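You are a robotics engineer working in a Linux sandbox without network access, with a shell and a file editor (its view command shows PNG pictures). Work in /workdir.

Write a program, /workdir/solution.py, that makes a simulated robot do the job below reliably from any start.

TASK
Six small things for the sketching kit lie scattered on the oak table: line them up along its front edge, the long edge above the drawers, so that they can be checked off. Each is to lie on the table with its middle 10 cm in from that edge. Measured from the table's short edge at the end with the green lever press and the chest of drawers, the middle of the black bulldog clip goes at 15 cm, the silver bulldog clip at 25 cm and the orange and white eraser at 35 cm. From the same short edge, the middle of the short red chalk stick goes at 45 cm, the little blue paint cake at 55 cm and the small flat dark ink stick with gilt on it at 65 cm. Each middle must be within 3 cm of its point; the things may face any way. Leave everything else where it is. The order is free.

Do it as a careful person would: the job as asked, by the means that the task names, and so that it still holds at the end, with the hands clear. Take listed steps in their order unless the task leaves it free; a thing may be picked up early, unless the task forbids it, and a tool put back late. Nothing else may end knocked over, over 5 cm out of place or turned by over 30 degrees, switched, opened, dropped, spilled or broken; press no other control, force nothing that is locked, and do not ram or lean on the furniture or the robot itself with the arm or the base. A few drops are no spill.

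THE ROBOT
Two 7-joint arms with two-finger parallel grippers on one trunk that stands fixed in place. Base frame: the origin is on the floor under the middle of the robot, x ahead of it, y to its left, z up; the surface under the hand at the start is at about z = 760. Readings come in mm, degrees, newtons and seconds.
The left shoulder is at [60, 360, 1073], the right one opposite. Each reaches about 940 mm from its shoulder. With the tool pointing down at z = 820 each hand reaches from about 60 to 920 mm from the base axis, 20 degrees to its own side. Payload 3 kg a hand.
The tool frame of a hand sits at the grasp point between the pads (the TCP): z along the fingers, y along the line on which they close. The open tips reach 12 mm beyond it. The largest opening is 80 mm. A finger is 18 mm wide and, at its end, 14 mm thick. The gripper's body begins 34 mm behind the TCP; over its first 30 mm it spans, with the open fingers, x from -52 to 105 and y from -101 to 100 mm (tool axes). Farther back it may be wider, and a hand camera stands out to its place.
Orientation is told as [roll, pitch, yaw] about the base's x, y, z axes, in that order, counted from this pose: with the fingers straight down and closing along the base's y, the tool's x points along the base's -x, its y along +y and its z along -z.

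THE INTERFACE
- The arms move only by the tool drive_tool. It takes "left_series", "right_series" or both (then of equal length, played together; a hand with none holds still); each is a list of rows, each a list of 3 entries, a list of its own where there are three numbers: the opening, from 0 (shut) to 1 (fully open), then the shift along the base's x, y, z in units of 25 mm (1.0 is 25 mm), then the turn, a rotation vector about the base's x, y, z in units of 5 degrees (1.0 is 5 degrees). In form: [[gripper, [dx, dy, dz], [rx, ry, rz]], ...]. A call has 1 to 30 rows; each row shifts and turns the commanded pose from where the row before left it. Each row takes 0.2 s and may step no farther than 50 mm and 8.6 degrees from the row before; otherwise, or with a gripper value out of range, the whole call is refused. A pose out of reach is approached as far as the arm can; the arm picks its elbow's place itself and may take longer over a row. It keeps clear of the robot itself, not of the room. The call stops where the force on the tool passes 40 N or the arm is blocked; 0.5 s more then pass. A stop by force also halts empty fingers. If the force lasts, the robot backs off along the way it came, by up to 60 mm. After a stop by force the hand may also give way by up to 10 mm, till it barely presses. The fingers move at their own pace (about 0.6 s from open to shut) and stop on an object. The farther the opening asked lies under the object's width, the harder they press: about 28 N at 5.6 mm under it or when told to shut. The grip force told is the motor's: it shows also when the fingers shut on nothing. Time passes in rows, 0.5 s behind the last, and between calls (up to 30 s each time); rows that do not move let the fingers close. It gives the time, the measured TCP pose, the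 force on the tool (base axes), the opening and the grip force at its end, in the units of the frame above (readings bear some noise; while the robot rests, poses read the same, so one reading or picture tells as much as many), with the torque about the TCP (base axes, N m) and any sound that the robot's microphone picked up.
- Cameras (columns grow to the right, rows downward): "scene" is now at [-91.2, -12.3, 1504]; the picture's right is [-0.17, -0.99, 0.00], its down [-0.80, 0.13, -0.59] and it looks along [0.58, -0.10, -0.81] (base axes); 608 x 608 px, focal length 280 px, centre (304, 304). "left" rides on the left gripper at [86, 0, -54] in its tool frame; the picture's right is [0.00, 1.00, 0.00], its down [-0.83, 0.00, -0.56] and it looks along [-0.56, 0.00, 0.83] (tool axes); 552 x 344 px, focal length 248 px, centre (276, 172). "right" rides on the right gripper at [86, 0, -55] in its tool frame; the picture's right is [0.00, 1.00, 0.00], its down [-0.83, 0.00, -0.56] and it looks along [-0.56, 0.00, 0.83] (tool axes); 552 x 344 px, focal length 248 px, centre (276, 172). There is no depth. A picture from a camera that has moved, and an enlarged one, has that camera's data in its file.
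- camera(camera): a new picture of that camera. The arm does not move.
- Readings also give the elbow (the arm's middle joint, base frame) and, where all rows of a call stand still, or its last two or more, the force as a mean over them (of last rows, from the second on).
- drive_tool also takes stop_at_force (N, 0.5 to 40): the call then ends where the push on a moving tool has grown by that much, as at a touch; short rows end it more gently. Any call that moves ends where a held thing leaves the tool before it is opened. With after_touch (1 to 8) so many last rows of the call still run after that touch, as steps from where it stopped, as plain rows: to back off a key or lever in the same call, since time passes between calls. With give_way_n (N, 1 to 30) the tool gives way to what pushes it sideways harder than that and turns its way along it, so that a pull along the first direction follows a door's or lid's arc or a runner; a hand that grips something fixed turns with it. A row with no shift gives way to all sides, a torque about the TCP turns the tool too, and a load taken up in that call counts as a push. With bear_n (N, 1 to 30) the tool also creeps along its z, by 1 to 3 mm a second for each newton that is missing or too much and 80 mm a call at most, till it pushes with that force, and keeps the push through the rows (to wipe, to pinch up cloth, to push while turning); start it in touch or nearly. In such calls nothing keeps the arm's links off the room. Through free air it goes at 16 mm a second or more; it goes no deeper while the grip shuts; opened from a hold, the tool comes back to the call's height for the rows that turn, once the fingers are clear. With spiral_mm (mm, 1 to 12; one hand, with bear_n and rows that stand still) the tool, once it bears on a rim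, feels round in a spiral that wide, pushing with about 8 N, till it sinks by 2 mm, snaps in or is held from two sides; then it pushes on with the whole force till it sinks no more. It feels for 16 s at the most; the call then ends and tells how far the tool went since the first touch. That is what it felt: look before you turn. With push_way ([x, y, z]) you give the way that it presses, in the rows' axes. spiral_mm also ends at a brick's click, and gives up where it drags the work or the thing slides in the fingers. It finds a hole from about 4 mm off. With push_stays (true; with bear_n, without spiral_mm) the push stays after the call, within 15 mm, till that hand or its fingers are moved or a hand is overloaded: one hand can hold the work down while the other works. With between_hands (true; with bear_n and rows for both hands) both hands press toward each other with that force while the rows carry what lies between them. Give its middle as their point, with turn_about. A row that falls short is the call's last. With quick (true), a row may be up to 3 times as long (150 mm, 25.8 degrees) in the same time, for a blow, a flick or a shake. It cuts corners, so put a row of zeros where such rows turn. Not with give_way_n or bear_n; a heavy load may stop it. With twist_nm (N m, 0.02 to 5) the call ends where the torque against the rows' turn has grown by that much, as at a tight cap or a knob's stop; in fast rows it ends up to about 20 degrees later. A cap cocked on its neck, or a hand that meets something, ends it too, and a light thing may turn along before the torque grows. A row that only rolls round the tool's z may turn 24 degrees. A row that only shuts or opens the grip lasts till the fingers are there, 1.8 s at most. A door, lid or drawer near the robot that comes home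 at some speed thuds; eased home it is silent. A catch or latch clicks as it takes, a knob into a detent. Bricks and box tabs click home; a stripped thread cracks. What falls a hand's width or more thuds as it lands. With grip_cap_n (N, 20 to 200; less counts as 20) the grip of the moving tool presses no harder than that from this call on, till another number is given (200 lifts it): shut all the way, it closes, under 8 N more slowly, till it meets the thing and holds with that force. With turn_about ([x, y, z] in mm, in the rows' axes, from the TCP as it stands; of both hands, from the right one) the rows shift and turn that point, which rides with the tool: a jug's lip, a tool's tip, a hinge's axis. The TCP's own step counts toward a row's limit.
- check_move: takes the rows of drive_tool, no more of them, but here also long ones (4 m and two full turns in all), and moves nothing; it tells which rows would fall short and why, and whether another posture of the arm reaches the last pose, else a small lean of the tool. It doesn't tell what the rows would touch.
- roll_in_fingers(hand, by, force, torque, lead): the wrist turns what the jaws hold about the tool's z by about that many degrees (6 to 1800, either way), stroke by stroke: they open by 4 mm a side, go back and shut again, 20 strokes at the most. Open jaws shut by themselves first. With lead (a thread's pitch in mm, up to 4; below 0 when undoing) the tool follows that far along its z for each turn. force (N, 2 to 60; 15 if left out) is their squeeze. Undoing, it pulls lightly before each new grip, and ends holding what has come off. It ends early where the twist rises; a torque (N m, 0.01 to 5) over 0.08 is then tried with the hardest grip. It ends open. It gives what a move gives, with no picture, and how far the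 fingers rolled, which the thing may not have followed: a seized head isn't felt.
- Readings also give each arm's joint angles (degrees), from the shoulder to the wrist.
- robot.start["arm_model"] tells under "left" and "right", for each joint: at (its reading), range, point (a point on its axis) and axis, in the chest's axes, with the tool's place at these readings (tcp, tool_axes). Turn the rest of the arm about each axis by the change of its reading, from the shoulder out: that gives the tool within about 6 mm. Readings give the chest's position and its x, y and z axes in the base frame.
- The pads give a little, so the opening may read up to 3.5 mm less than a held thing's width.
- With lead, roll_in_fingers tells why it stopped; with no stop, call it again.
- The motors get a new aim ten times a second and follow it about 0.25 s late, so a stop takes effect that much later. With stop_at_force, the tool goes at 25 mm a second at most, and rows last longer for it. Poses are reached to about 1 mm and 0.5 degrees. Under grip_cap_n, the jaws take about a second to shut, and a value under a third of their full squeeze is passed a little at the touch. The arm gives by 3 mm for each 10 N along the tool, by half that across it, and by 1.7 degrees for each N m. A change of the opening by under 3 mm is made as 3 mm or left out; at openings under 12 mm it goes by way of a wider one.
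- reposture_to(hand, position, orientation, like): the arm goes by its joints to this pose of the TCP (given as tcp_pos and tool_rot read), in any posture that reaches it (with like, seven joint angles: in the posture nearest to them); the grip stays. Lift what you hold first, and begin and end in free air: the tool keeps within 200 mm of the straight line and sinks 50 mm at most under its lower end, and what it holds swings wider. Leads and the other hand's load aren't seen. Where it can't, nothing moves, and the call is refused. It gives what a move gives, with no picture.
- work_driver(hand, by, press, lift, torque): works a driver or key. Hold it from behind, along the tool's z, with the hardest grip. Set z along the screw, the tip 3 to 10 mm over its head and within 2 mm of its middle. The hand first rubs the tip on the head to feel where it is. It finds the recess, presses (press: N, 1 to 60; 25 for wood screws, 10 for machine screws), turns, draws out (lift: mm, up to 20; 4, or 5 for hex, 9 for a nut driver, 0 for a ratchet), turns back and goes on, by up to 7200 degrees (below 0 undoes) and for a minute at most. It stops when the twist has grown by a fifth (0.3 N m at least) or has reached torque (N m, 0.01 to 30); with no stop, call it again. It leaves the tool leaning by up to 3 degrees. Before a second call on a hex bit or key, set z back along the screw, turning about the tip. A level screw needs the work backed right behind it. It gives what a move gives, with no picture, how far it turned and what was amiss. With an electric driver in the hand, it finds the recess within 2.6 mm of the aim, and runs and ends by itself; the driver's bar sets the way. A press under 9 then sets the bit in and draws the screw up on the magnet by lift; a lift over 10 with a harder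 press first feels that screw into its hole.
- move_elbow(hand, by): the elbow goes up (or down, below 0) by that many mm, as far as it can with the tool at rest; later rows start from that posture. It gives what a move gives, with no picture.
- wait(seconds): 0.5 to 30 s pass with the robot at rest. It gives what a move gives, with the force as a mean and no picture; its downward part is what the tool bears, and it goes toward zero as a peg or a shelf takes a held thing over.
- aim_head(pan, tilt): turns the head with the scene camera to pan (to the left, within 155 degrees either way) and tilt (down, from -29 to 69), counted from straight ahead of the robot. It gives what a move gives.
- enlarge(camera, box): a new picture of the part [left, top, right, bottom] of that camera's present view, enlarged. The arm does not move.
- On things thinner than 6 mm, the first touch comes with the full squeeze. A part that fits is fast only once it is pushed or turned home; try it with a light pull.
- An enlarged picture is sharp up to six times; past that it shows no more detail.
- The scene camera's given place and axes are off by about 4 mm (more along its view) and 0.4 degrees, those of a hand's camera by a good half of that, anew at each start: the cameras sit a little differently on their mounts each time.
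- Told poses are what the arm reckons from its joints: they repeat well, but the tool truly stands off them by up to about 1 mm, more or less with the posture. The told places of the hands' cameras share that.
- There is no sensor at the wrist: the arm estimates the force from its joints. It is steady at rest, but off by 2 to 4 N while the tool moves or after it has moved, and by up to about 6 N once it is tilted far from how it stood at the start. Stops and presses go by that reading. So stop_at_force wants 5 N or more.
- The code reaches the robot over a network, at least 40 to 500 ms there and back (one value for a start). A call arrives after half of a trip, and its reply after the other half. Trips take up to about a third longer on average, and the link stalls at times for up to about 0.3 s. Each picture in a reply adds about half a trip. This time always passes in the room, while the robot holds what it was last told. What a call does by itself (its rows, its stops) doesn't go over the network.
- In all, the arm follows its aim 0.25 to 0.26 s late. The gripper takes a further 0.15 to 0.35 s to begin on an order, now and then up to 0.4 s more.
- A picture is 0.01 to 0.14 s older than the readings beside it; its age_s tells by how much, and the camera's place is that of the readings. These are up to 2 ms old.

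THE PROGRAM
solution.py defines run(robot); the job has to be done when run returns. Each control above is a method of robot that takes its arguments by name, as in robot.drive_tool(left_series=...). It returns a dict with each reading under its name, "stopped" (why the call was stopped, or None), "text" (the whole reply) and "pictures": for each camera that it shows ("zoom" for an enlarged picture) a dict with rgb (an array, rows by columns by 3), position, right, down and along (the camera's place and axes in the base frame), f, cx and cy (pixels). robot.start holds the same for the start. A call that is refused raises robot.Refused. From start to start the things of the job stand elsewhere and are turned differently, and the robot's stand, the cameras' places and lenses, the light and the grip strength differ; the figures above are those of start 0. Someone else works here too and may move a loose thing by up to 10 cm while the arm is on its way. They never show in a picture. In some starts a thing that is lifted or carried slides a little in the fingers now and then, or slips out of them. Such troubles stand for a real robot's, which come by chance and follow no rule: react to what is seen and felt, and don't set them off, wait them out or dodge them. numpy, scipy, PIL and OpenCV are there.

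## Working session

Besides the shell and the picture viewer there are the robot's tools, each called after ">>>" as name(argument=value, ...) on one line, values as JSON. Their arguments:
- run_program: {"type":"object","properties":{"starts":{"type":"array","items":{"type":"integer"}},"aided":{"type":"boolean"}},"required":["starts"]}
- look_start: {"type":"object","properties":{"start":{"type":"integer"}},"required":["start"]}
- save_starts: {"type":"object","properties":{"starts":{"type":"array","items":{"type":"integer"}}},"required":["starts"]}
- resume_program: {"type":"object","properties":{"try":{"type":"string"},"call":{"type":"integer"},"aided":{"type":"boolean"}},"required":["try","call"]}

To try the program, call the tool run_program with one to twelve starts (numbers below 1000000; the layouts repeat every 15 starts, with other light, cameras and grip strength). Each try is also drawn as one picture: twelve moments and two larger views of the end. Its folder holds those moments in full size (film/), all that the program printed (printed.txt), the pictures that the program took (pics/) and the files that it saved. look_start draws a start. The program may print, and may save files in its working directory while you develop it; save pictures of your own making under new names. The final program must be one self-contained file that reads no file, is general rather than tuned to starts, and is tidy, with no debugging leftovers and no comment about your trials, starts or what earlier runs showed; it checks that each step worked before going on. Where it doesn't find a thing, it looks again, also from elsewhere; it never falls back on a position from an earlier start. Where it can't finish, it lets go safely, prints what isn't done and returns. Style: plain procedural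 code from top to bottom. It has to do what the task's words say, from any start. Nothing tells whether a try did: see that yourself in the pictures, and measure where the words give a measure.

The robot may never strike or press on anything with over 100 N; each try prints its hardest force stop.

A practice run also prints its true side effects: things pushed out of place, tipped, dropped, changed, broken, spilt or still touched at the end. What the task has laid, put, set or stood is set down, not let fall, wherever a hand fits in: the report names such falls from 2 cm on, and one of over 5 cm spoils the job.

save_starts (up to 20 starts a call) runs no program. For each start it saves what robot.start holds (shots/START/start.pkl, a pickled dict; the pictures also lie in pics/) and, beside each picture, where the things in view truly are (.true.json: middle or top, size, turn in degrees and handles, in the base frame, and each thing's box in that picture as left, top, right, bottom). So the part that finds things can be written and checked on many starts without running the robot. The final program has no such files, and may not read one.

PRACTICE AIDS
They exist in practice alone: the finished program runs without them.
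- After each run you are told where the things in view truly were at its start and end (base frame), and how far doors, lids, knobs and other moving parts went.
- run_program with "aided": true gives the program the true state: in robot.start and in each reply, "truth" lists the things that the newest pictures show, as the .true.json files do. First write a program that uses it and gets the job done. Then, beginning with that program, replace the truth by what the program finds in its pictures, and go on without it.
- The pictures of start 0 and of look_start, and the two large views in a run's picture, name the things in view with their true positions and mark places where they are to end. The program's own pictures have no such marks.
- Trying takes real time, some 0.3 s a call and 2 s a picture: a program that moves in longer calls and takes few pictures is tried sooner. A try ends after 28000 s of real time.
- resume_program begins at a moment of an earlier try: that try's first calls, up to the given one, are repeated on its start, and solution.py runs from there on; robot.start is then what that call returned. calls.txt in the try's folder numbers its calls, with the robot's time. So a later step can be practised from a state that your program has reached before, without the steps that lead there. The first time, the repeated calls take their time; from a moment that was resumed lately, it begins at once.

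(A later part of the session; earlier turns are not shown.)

View /workdir/view/m0.png

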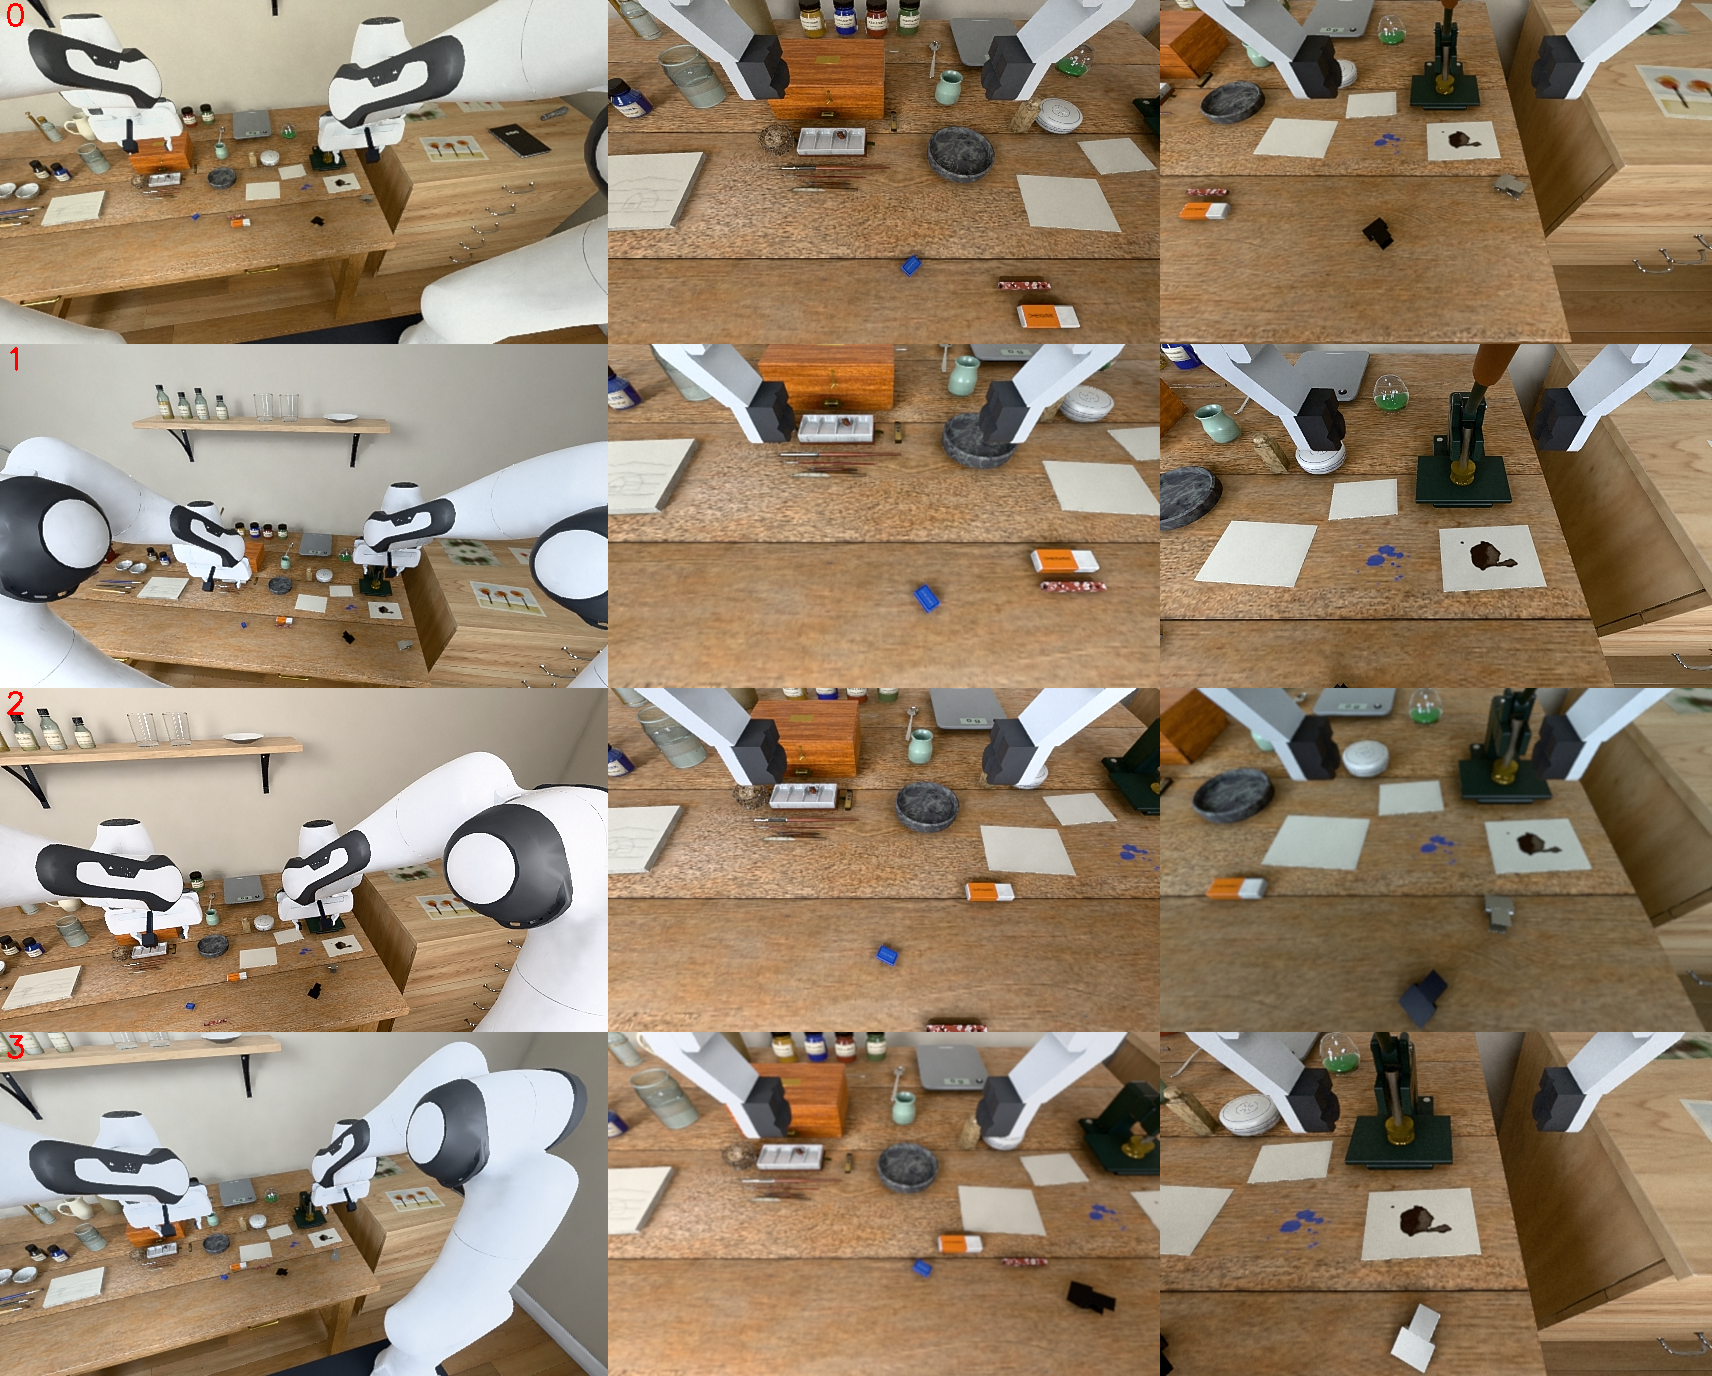

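View /workdir/view/m1.png

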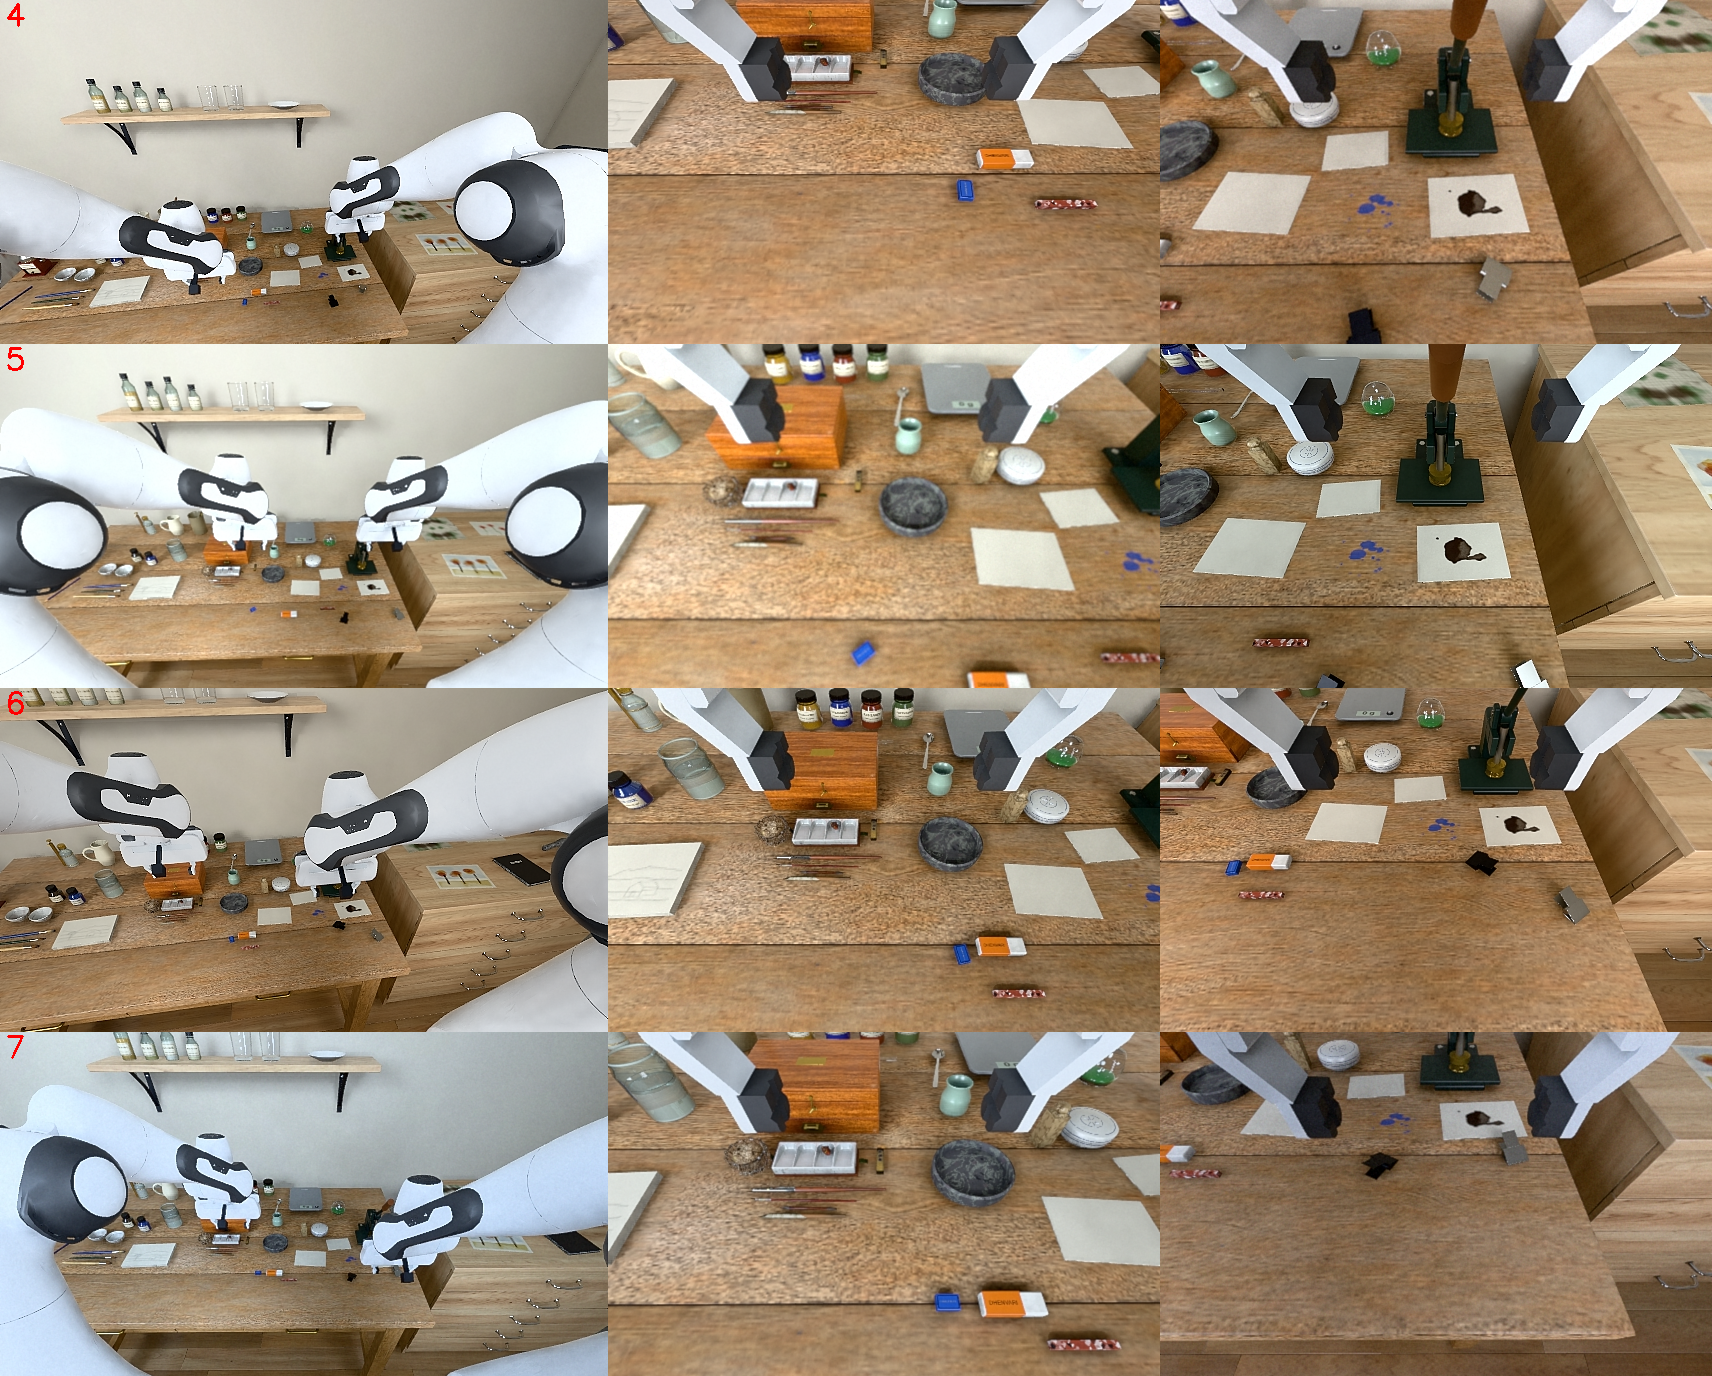

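View /workdir/view/m2.png

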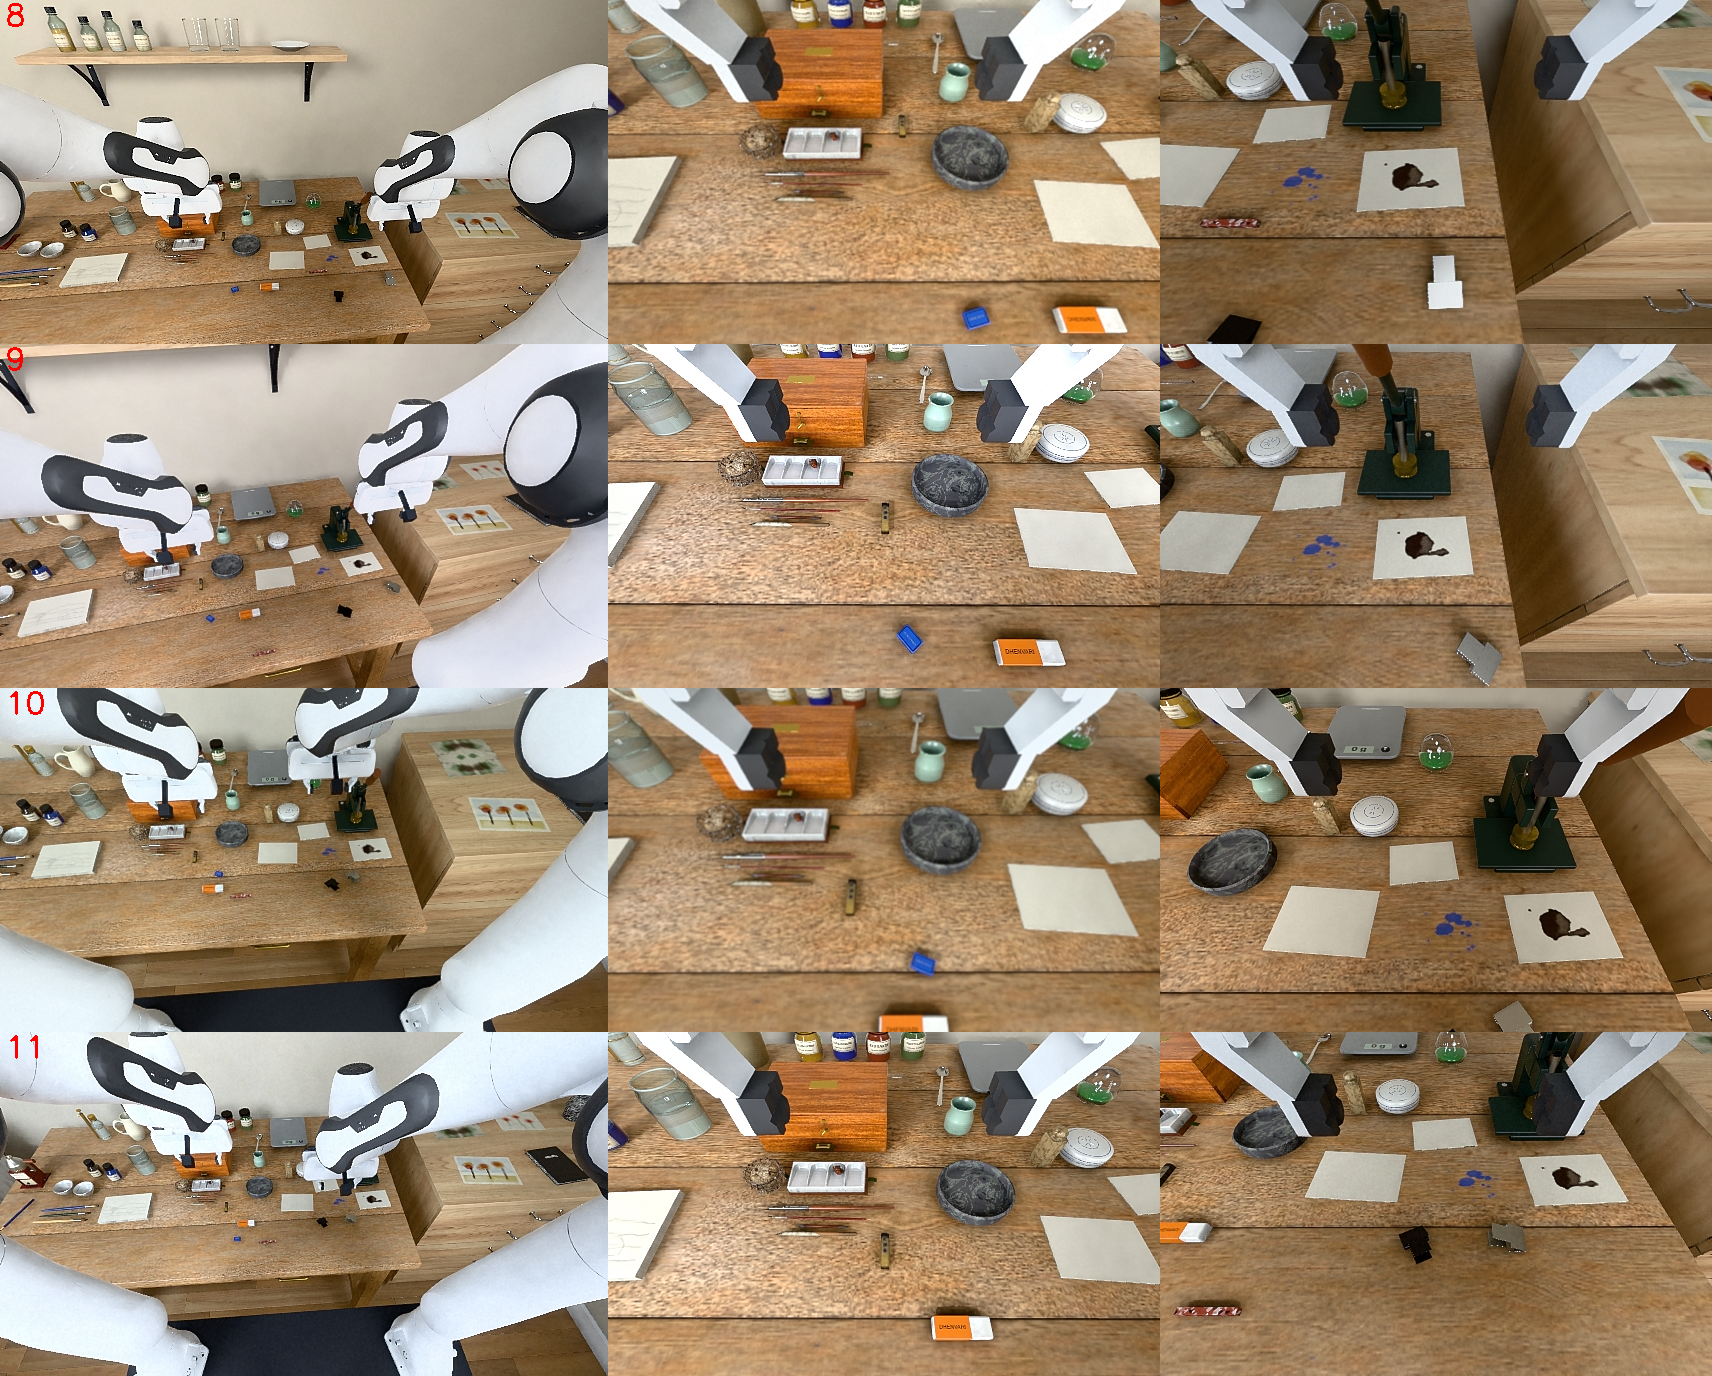

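View /workdir/view/m3.png

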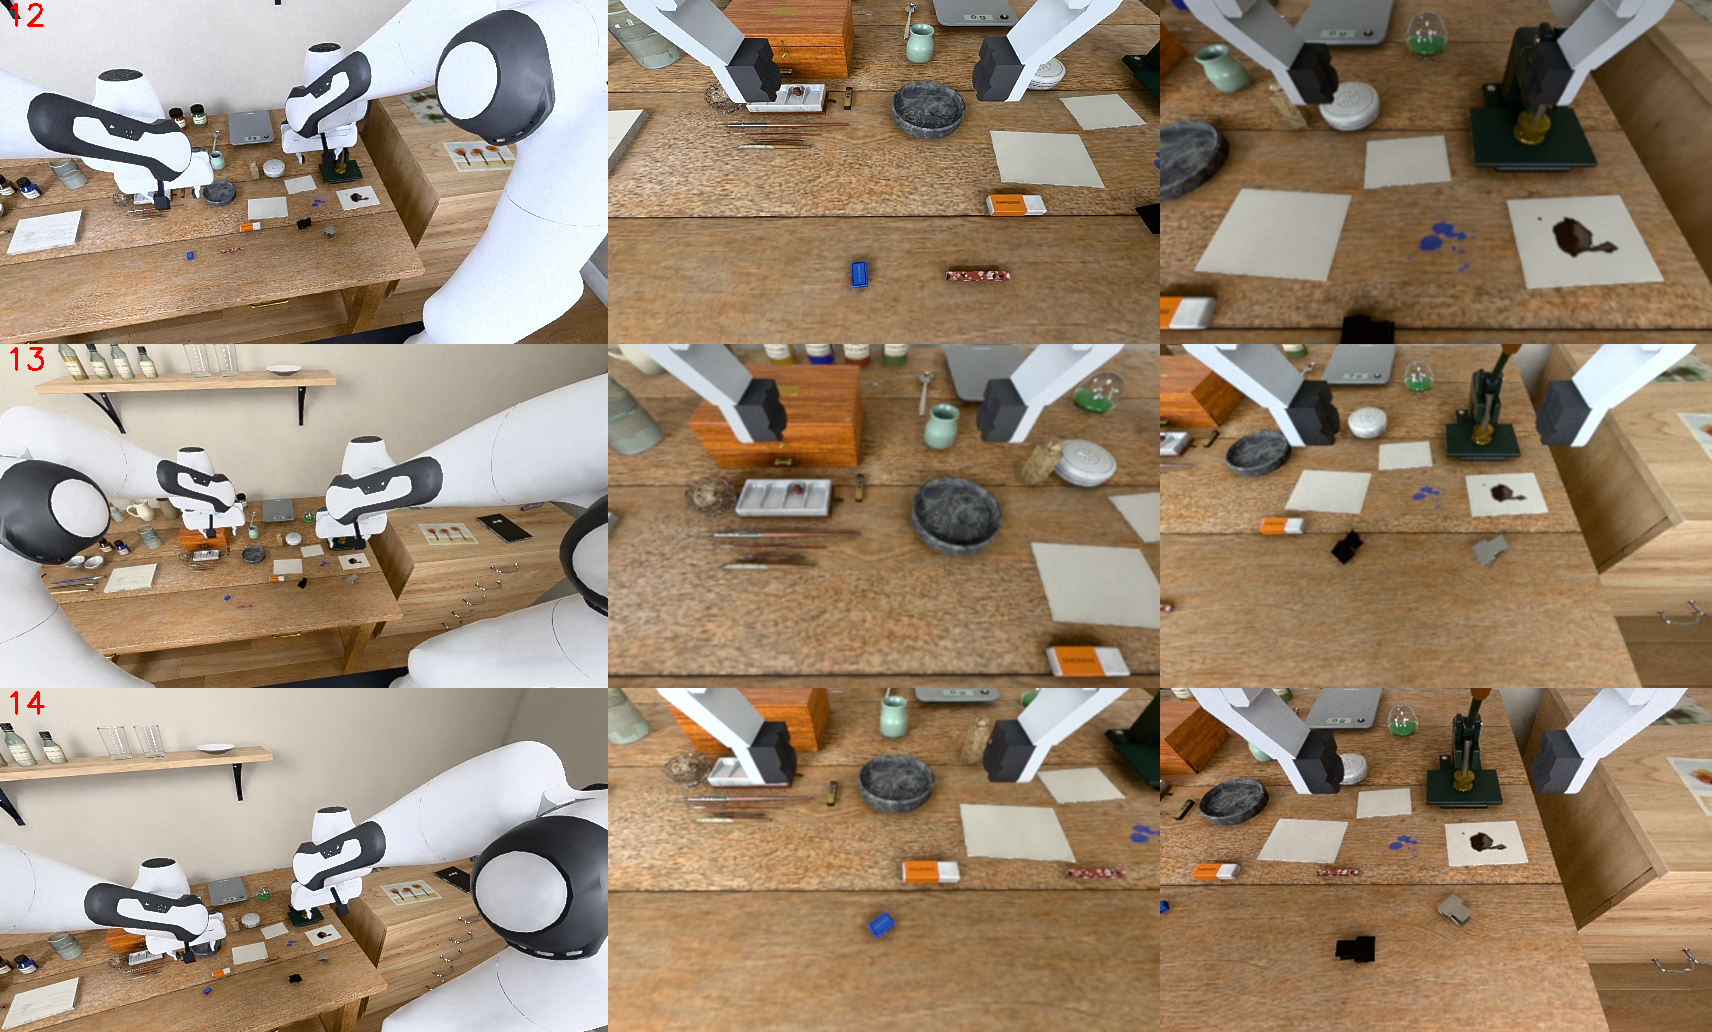

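```bash
cd /workdir; cat > dev/base.py <<'E'
import numpy as np, cv2, pickle
from scipy.spatial.transform import Rotation as Rot
R0=np.diag([-1.,1.,-1.])
S={}
LOG=[]
def note(r):
    S['r']=r; return r
def rot(rpy): return Rot.from_euler('xyz',rpy,degrees=True)
def pose(h): return np.array(S['r'][h+'_tcp_pos'],float), rot(S['r'][h+'_tool_rot'])
def rows_to(h,p,rpy,g,step=40,astep=7):
    p0,r0=pose(h); d=np.array(p,float)-p0; w=(rot(rpy)*r0.inv()).as_rotvec(degrees=True)
    n=int(max(1,np.ceil(np.linalg.norm(d)/step),np.ceil(np.linalg.norm(w)/astep)))
    return [[g,(d/n/25).tolist(),(w/n/5).tolist()] for _ in range(n)]
def go(robot,h,p,rpy,g=1.0,**k):
    r=note(robot.drive_tool(**{h+'_series':rows_to(h,p,rpy,g)},**k))
    print('go',h,p,rpy,'->',r[h+'_tcp_pos'],r[h+'_tool_rot'],r['stopped'],r[h+'_wrist_force'],r[h+'_opening'],list(r['pictures']),r['t'])
    return r
def keep(name,pic):
    LOG.append((name,pic,{k:v for k,v in S['r'].items() if k not in('pictures',)}))
    cv2.imwrite(name+'.png',pic['rgb'][...,::-1])
def dump(): pickle.dump(LOG,open('log.pkl','wb'))
E
cat dev/base.py > solution.py; cat >> solution.py <<'E'
def run(robot):
    note(robot.start)
    r=go(robot,'right',[480,-350,1000],[0,0,0])
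    print(r['text']); print(r.keys())
    r=go(robot,'left',[560,100,900],[0,0,0])
    r=robot.aim_head(pan=8,tilt=45); print(r['text'], list(r['pictures']))
    r=robot.camera(camera='scene'); keep('a_scene',r['pictures']['scene']); print(r.keys())
    z=robot.enlarge(camera='scene',box=[224,200,384,360]); keep('a_zoom',z['pictures']['zoom']); print(z['text'],{k:(v if k!='rgb' else v.shape) for k,v in z['pictures']['zoom'].items()})
    r=go(robot,'left',[560,100,900],[0,0,90],0.2)
    z=robot.enlarge(camera='scene',box=[224,200,384,360]); keep('b_zoom',z['pictures']['zoom'])
    r=go(robot,'left',[560,100,1000],[0,-45,0],0.2)
    z=robot.enlarge(camera='scene',box=[224,160,384,320]); keep('c_zoom',z['pictures']['zoom'])
    for i,(p,a) in enumerate([([720,250,950],[0,0,0]),([780,250,950],[0,25,0]),([720,150,900],[0,0,30]),([740,253,830],[0,-20,0])]):
        r=go(robot,'left',p,a)
        r=robot.camera(camera='left'); keep(f'd{i}',r['pictures']['left'])
        z=robot.enlarge(camera='left',box=[184,100,368,214]); keep(f'd{i}z',z['pictures']['zoom']); print({k:(v if k!='rgb' else v.shape) for k,v in z['pictures']['zoom'].items()})
    r=go(robot,'left',[600,253,950],[0,0,0])
    for a in (0,-10,-20,-30):
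        rows=rows_to('left',[884,274,772],[0,a,0],1)
        print(a,robot.check_move(left_series=rows)['text'])
    # right camera looks at the left hand from the side
    r=go(robot,'left',[550,150,880],[0,0,0],0.25)
    r=go(robot,'right',[550,-200,1000],[0,0,0])
    r=go(robot,'right',[550,-150,930],[0,-45,90])
    r=robot.camera(camera='right'); keep('e',r['pictures']['right'])
    z=robot.enlarge(camera='right',box=[138,40,414,212]); keep('ez',z['pictures']['zoom'])
    r=go(robot,'left',[550,150,880],[0,0,90],0.25)
    r=robot.camera(camera='right'); keep('f',r['pictures']['right'])
    z=robot.enlarge(camera='right',box=[138,40,414,212]); keep('fz',z['pictures']['zoom'])
    dump()
E
```

```text
(no output)
```

>>> run_program(starts=[2], aided=true)

```text
start 2: the program ran to its end; ended at 45 s after 34 calls; force stops 0; side effects: none; picture: runs/002_start2/film.png
truly, at the start (base frame, mm): bulldog clip middle [519.0, -191.0, 765.0], turned -45.0 degrees; oak table front strip top [525.0, 350.0, 760.0], turned -90.0 degrees; bulldog clip middle [605.0, -274.0, 765.0], turned 171.0 degrees; eraser middle [636.0, 42.0, 766.0], turned -90.0 degrees; red chalk middle [477.0, 113.0, 764.0], turned -90.0 degrees; cobalt blue cake middle [551.0, 185.0, 764.0], turned 64.0 degrees; gilt ink stick middle [824.0, 253.0, 764.0], turned -90.0 degrees; embosser lever middle [767.0, -310.0, 969.0], turned to -0.0 degrees (shut 0.0, open 50.0); bulldog clip jaw middle [517.0, -188.0, 771.0], turned to -0.0 degrees (shut 0.0, open 32.0); bulldog clip jaw middle [608.0, -274.0, 771.0], turned to -0.0 degrees (shut 0.0, open 32.0); blotted card middle [708.0, -340.0, 761.0], turned -87.0 degrees; trial card middle [715.0, -35.0, 761.0], turned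 -94.0 degrees; small presentation card middle [805.0, -160.0, 761.0], turned -84.0 degrees; embossing die middle [832.0, -310.0, 817.0], slid to 0.0 (shut 0.0, open 12.0); quill pen middle [734.0, 339.0, 763.0], turned -91.0 degrees; brown pencil stub middle [746.0, 333.0, 762.0], turned -92.0 degrees
truly, at the end (base frame, mm): oak table front strip top [525.0, 350.0, 760.0], turned -90.0 degrees; bulldog clip middle [605.0, -274.0, 765.0], turned 171.0 degrees; eraser middle [636.0, 42.0, 766.0], turned -90.0 degrees; red chalk middle [477.0, 113.0, 764.0], turned -90.0 degrees; cobalt blue cake middle [551.0, 185.0, 764.0], turned 64.0 degrees; gilt ink stick middle [824.0, 253.0, 764.0], turned -90.0 degrees; bulldog clip jaw middle [517.0, -188.0, 771.0], turned to -0.0 degrees (shut 0.0, open 32.0); bulldog clip jaw middle [608.0, -274.0, 771.0], turned to -0.0 degrees (shut 0.0, open 32.0); trial card middle [715.0, -35.0, 761.0], turned -94.0 degrees; supply drawer middle [632.0, 0.0, 665.0], slid to 0.0 (shut 0.0, open 320.0); slate inkstone middle [800.0, 115.0, 770.0], turned -90.0 degrees; quill pen middle [734.0, 339.0, 763.0], turned -91.0 degrees; brown pencil stub middle [746.0, 333.0, 762.0], turned -92.0 degrees; blotted card middle [708.0, -340.0, 761.0], turned -87.0 degrees; fine red brush middle [759.0, 339.0, 761.0], turned -91.0 degrees; small presentation card middle [805.0, -160.0, 761.0], turned -84.0 degrees
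truly, parts that move: embosser lever turns from 0 (shut) to 50 (open) degrees: -0 at the start, -0 to -0 on the way, -0 at the end; bulldog clip jaw turns from 0 (shut) to 32 (open) degrees: -0 at the start, -0 to -0 on the way, -0 at the end; bulldog clip jaw turns from 0 (shut) to 32 (open) degrees: -0 at the start, -0 to -0 on the way, -0 at the end; embossing die slides from 0 (shut) to 12 (open) mm: 0 at the start, 0 to 0 on the way, 0 at the end; supply drawer slides from 0 (shut) to 320 (open) mm: 0 at the start, 0 to 0 on the way, 0 at the end; brass hook turns from 0 (shut) to 80 (open) degrees: -0 at the start, -0 to -0 on the way, -0 at the end; right ribbon tab turns from 0 (shut) to 50 (open) degrees: -1 at the start, -1 to -1 on the way, -1 at the end
0] -> [559.7, 100.4, 900.5] [0.1, 0.1, 89.9] None [1.7, -0.3, -2.2] 16.0 [] 9.7
go left [560, 100, 1000] [0, -45, 0] -> [559.7, 101.0, 999.3] [-0.2, -45.3, 0.0] None [1.1, -1.0, 0.4] 16.0 [] 14.2
go left [720, 250, 950] [0, 0, 0] -> [719.2, 249.8, 950.2] [0.0, -0.1, -0.1] None [0.2, -0.1, -0.5] 80.2 [] 17.2
{'position': array([ 633.8,  251.3, 1005.1]), 'right': array([0.0011, 1.    , 0.0015]), 'down': array([ 0.825 , -0.0017,  0.5651]), 'along': array([ 5.651e-01,  6.000e-04, -8.250e-01]), 'f': 742.7, 'cx': 276.0, 'cy': 217.0, 'age_s': 0.033, 'rgb': (344, 552, 3)}
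go left [780, 250, 950] [0, 25, 0] -> [770.0, 249.3, 950.1] [0.0, 20.5, -0.1] None [2.2, -0.5, -1.3] 80.2 [] 20.2
{'position': array([ 709.8,  251. , 1031.3]), 'right': array([ 8.e-04,  1.e+00, -6.e-04]), 'down': array([ 9.719e-01, -6.000e-04,  2.352e-01]), 'along': array([ 2.352e-01, -7.000e-04, -9.719e-01]), 'f': 742.7, 'cx': 276.0, 'cy': 217.0, 'age_s': 0.024, 'rgb': (344, 552, 3)}
go left [720, 150, 900] [0, 0, 30] -> [720.5, 150.1, 899.9] [-0.2, 0.2, 30.4] None [1.6, 0.2, -1.3] 80.2 [] 23.4
{'position': array([647. , 108.3, 954.7]), 'right': array([-0.5017,  0.8651, -0.0012]), 'down': array([0.7181, 0.4173, 0.557 ]), 'along': array([ 0.4824,  0.2786, -0.8305]), 'f': 742.7, 'cx': 276.0, 'cy': 217.0, 'age_s': 0.023, 'rgb': (344, 552, 3)}
go left [740, 253, 830] [0, -20, 0] -> [739.0, 252.8, 829.8] [0.2, -19.8, -0.2] None [1.5, 0.1, -0.8] 80.2 [] 26.6
{'position': array([640.5, 254.6, 852.3]), 'right': array([0.0017, 1.    , 0.0033]), 'down': array([ 0.5882, -0.0036,  0.8087]), 'along': array([ 8.087e-01,  5.000e-04, -5.882e-01]), 'f': 742.7, 'cx': 276.0, 'cy': 217.0, 'age_s': 0.044, 'rgb': (344, 552, 3)}
go left [600, 253, 950] [0, 0, 0] -> [600.4, 253.4, 949.5] [-0.1, -0.3, -0.3] None [-1.5, -0.9, -0.6] 80.2 [] 29.7
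0 left hand would fall short: row 9 (row 9: the arm is stretched; short by 30.0 mm and 0.0 degrees; no clear posture reaches the last pose from here)
-10 every row is in reach
-20 every row is in reach
-30 every row is in reach
go left [550, 150, 880] [0, 0, 0] -> [548.9, 149.7, 879.6] [0.2, -0.1, 0.4] None [0.5, -1.1, -1.1] 20.1 [] 32.9
go right [550, -200, 1000] [0, 0, 0] -> [550.5, -201.5, 1001.2] [0.0, -0.1, 0.0] None [-0.7, 0.3, 0.4] 80.2 [] 35.5
go right [550, -150, 930] [0, -45, 90] -> [550.4, -150.5, 929.7] [0.1, -45.0, 89.8] None [0.7, -0.8, -0.5] 80.2 [] 39.5
go left [550, 150, 880] [0, 0, 90] -> [550.3, 149.5, 880.0] [0.0, 0.3, 90.0] None [1.7, -2.0, -0.9] 20.1 [] 44.1
```

```bash
cd /workdir; ls -R runs/002_start2 | head -80; head -c 5000 runs/002_start2/printed.txt; cat runs/002_start2/calls.txt | cut -c1-200
```

```text
runs/002_start2:
a_scene.png
a_zoom.png
b_zoom.png
c_zoom.png
calls.txt
d0.png
d0z.png
d1.png
d1z.png
d2.png
d2z.png
d3.png
d3z.png
e.png
ez.png
f.png
film
film.png
fz.png
log.pkl
pics
printed.txt
solution.py

runs/002_start2/film:
00_0s.png
01_5s.png
02_5s.png
03_14s.png
04_20s.png
05_27s.png
06_27s.png
07_33s.png
08_40s.png
09_45s.png
10_45s.png
11_45s.png

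runs/002_start2/pics:
000_left.json
000_left.png
000_right.json
000_right.png
000_scene.json
000_scene.png
004_scene.json
004_scene.png
005_zoom.json
005_zoom.png
007_zoom.json
007_zoom.png
010_zoom.json
010_zoom.png
012_left.json
012_left.png
013_zoom.json
013_zoom.png
016_left.json
016_left.png
017_zoom.json
017_zoom.png
019_left.json
019_left.png
020_zoom.json
020_zoom.png
023_left.json
023_left.png
024_zoom.json
024_zoom.png
035_right.json
035_right.png
036_zoom.json
036_zoom.png
038_right.json
038_right.png
039_zoom.json
039_zoom.png
go right [480, -350, 1000] [0, 0, 0] -> [480.1, -349.2, 999.9] [0.2, -0.1, 0.0] None [0.4, 1.7, -2.9] 80.2 [] 1.8
t: 1.8
left_tcp_pos: [563.0, 188.6, 1027.1]
left_tool_rot: [0.0, 0.1, 0.0]
left_wrist_force: [1.1, -1.3, -3.9]
left_torque: [0.05, 0.14, 0.07]
left_opening: 80.2
left_grip_force: 0.1
left_joint angles: [13.1, 0.0, 5.8, 125.4, 0.0, 54.7, 18.8]
left_elbow: [138.0, 332.8, 1389.0]
right_tcp_pos: [480.1, -349.2, 999.9]
right_tool_rot: [0.2, -0.1, 0.0]
right_wrist_force: [0.4, 1.7, -2.9]
right_torque: [0.02, 0.02, 0.23]
right_opening: 80.2
right_grip_force: 0.0
right_joint angles: [3.9, -16.5, -2.5, 148.0, -0.7, 48.3, 1.9]
right_elbow: [49.2, -364.1, 1398.9]
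right joints allow a turn about the tool's z of: [120.0, -250.0]
chest position: [0.0, 0.1, 1073.1]
chest axes: [[1.0, -0.0001, -0.0003], [0.0001, 1.0, -0.0001], [0.0003, 0.0001, 1.0]]
head pan, tilt: [-13.0, 40.0]
dict_keys(['stopped', 'text', 't', 'left_tcp_pos', 'left_tool_rot', 'left_wrist_force', 'left_torque', 'left_opening', 'left_grip_force', 'left_joint angles', 'left_elbow', 'right_tcp_pos', 'right_tool_rot', 'right_wrist_force', 'right_torque', 'right_opening', 'right_grip_force', 'right_joint angles', 'right_elbow', "right joints allow a turn about the tool's z of", 'chest position', 'chest axes', 'head pan, tilt', 'truth', 'pictures'])
go left [560, 100, 900] [0, 0, 0] -> [559.6, 99.7, 899.8] [0.1, 0.1, 0.0] None [0.7, -0.2, -0.6] 80.2 [] 3.4
t: 5.0
left_tcp_pos: [559.6, 100.1, 899.8]
left_tool_rot: [0.0, 0.0, 0.0]
left_wrist_force: [1.5, 0.0, -0.7]
left_torque: [-0.05, 0.18, 0.16]
left_opening: 80.2
left_grip_force: 0.0
left_joint angles: [18.6, 16.7, 8.9, 124.3, -4.0, 39.3, 30.3]
left_elbow: [215.9, 294.1, 1351.9]
right_tcp_pos: [480.0, -349.4, 1000.0]
right_tool_rot: [0.0, 0.0, 0.0]
right_wrist_force: [0.1, -0.2, -1.6]
right_torque: [0.17, -0.03, 0.25]
right_opening: 80.2
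right_grip_force: 0.1
right_joint angles: [3.8, -16.4, -2.4, 147.9, -0.9, 48.5, 2.1]
right_elbow: [49.9, -363.9, 1398.9]
chest position: [-0.2, 0.0, 1073.1]
chest axes: [[1.0, 0.0, 0.0], [0.0, 1.0, 0.0], [0.0, 0.0, 1.0]]
head pan, tilt: [8.0, 44.9] []
dict_keys(['stopped', 'text', 'taken', 'truth', 'pictures'])
3.80 times; it has an f, cx and cy of its own {'position': array([ -82.6,   11.4, 1516.3]), 'right': array([ 0.1388, -0.9903,  0.    ]), 'down': array([-0.6993, -0.098 , -0.7081]), 'along': array([ 0.7012,  0.0983, -0.7061]), 'f': 1181.0, 'cx': 304.0, 'cy': 395.2, 'age_s': 0.025, 'rgb': (608, 608, 3)}
go left [560, 100, 900] [0, 0, 90] -> [559.7, 100.4, 900.5] [0.1, 0.1, 89.9] None [1.7, -0.3, -2.2] 16.0 [] 9.7
go left [560, 100, 1000] [0, -45, 0] -> [559.7, 101.0, 999.3] [-0.2, -45.3, 0.0] None [1.1, -1.0, 0.4] 16.0 [] 14.2
go left [720, 250, 950] [0, 0, 0] -> [719.2, 249.8, 950.2] [0.0, -0.1, -0.1] None [0.2, -0.1, -0.5] 80.2 [] 17.2
{'position': array([ 633.8,  251.3, 1005.1]), 'right': array([0.0011, 1.    , 0.0015]), 'down': array([ 0.825 , -0.0017,  0.5651]), 'along': array([ 5.651e-01,  6.000e-04, -8.250e-01]), 'f': 742.7, 'cx': 276.0, 'cy': 217.0, 'age_s': 0.033, 'rgb': (344, 552, 3)}
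go left [780, 250, 950] [0, 25, 0] -> [770.0, 249.3, 950.1] [0.0, 20.5, -0.1] None [2.2, -0.5, -1.3] 80.2 [] 20.2
{'position': array([ 709.8,  251. , 1031.3]), 'right': array([ 8.e-04,  1.e+00, -6.e-04]), 'down': array([ 9.719e-01, -6.000e-04,  2.352e-01]), 'along': array([ 2.352e-01, -7.000e-04, -9.719e-01]), 'f': 742.7, 'cx': 276.0, 'cy': 217.0, 'age_s': 0.024, 'rgb': (344, 552, 3)}
go left [720, 150, 900] [0, 0, 30] -> [720.5, 150.1, 899.9] [-0.2, 0.2, 30.4] None [1.6, 0.2, -1.3] 80.2 [] 23.4
{'position': array([647. , 108.3, 954.7]), 'right': array([-0.5017,  0.8651, -0.0012]), 'down': array([0.7181, 0.4173, 0.557 ]), 'along': array([ 0.4824,  0.2786, -0.8305]), 'f': 742.7, 'cx': 276.0, 'cy': 217.0, 'age_s': 0.023, 'rgb': (344, 552, 3)}
go left [740, 253, 830] [0, -20, 0] -> [739.0, 252.8, 829.8] [0.2, -19.8, -0.2] None [1.5, 0.1, -0.8] 80.2 [] 26.6
{'position': array([640.5, 254.6, 852.3]), 'right': array([0.0017, 1.    , 0.0033]), 'down': array([ 0.5882, -0.0036,  0.8087]), 'along': array([ 8.087e-01,  5.000e-04, -5.882e-01]), 'f': 742.7, 'cx': 276.0, 'cy': 217.0, 'age_s': 0.044, 'rgb': (344, 552, 3)}
go left [600, 253, 950] [0, 0, 0] -> [600.4, 253.4, 949.5] [-0.1, -0.3, -0.3] None [-1.5, -0.9, -0.6] 80.2 [] 29.7
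0 left hand would fall short: row 9 (row 9: the arm is stretched; short by 30.0 mm and 0.0 degrees; no clear posture reaches the last pose from here)
-10 every row is in reach
-20 every row is in reach
-30 every row is in reach
go left [550, 150, 880] [0, 0, 0] -> [548.9, 149.7, 879.6] [0.2, -0.1, 0.4] None [0.5, -1.1, -1.1] 20.1 [] 32.9
go right [550, -200, 1000] [0, 0, 0] -> [550.5, -201.5, 1001.2] [0.0, -0.1, 0.0] None [-0.7, 0.3, 0.4] 80.2 [] 35.5
go right [550, -150, 930] [0, -45, 90] -> [550.4, -150.5, 929.7] [0.1, -45.0, 89.8] None [0.7, -0.8, -0.5] 80.2 [] 39.5
go left [550, 150, 880] [0, 0, 90] -> [550.3, 149.5, 880.0] [0.0, 0.3, 90.0] None [1.1 1.8 s drive_tool
2 3.4 s drive_tool
3 5.0 s aim_head
4 5.4 s camera
5 6.0 s enlarge
6 9.7 s drive_tool
7 10.0 s enlarge
8 14.2 s drive_tool
9 14.6 s enlarge
10 17.2 s drive_tool
11 17.5 s camera
12 18.1 s enlarge
13 20.2 s drive_tool
14 20.6 s camera
15 21.2 s enlarge
16 23.4 s drive_tool
17 23.9 s camera
18 24.4 s enlarge
19 26.6 s drive_tool
20 26.9 s camera
21 27.5 s enlarge
22 29.7 s drive_tool
23 30.1 s check_move
24 30.4 s check_move
25 30.8 s check_move
26 31.2 s check_move
27 32.9 s drive_tool
28 35.5 s drive_tool
29 39.5 s drive_tool
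30 39.9 s camera
31 40.5 s enlarge
32 44.1 s drive_tool
33 44.4 s camera
34 45.0 s enlarge
```

View /workdir/runs/002_start2/film.png

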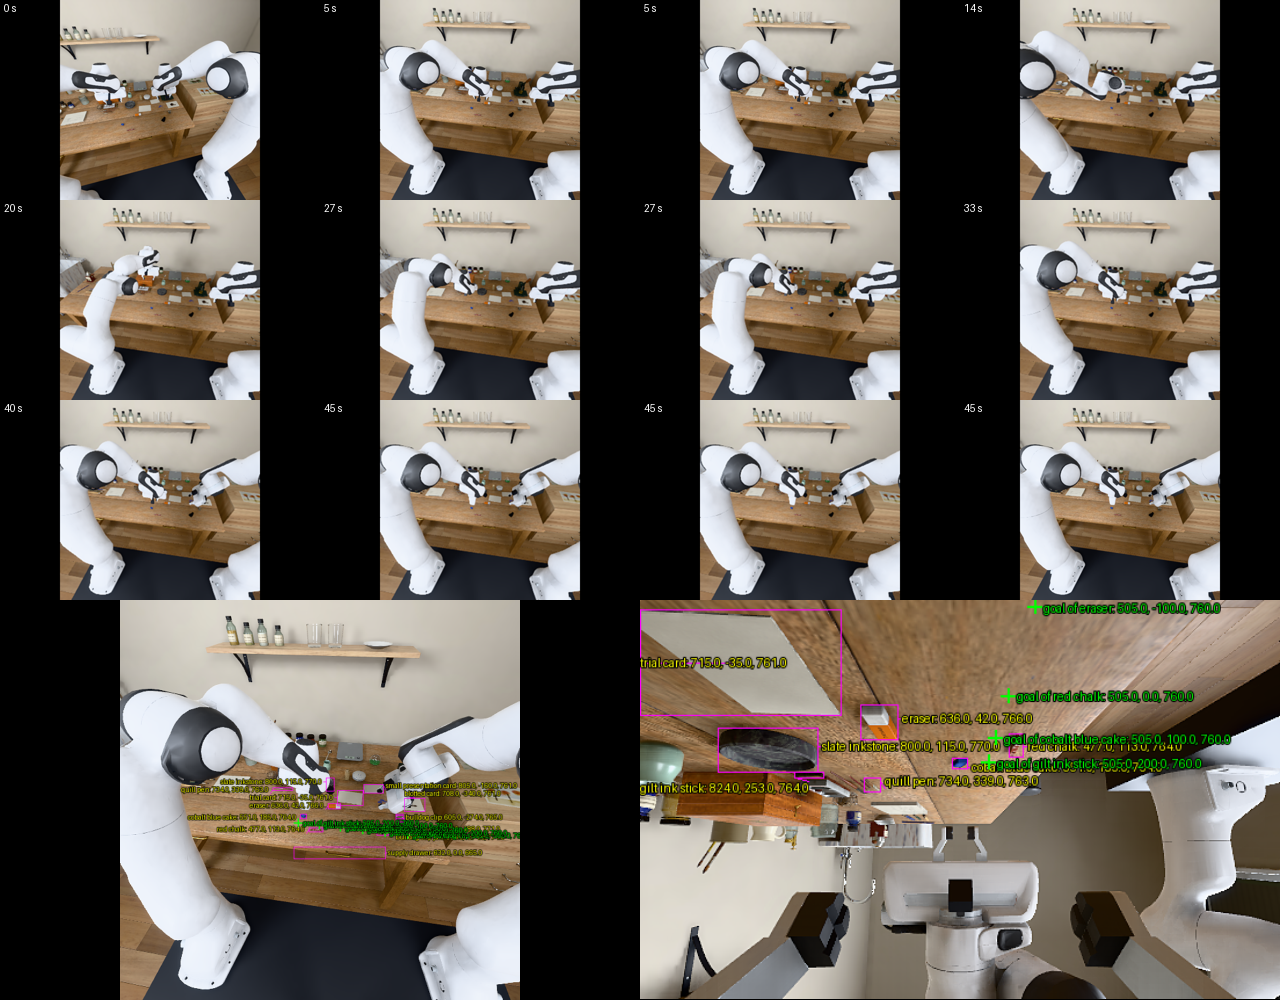

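```bash
cd /workdir; cat > dev/tile.py <<'E'
import sys,cv2,numpy as np
# tile.py out cols [flip] files
out=sys.argv[1]; cols=int(sys.argv[2]); fs=sys.argv[3:]
flip=False
if fs[0]=='flip': flip=True; fs=fs[1:]
ims=[cv2.imread(f) for f in fs]
if flip: ims=[np.ascontiguousarray(i[::-1,::-1]) for i in ims]
h=max(i.shape[0] for i in ims); w=max(i.shape[1] for i in ims)
R=(len(ims)+cols-1)//cols
M=np.zeros((R*h,cols*w,3),np.uint8)
for k,(i,f) in enumerate(zip(ims,fs)):
    y,x=k//cols*h,k%cols*w; M[y:y+i.shape[0],x:x+i.shape[1]]=i
    cv2.putText(M,f.split('/')[-1][:-4],(x+3,y+14),0,.5,(0,255,255),1)
cv2.imwrite(out,M)
E
cd runs/002_start2; python3 ../../dev/tile.py ../../view/t.png 3 flip d0.png d0z.png d1z.png d2.png d2z.png d3z.png e.png ez.png fz.png;  python3 ../../dev/tile.py ../../view/t2.png 3 a_zoom.png b_zoom.png c_zoom.png
```

```text
(no output)
```

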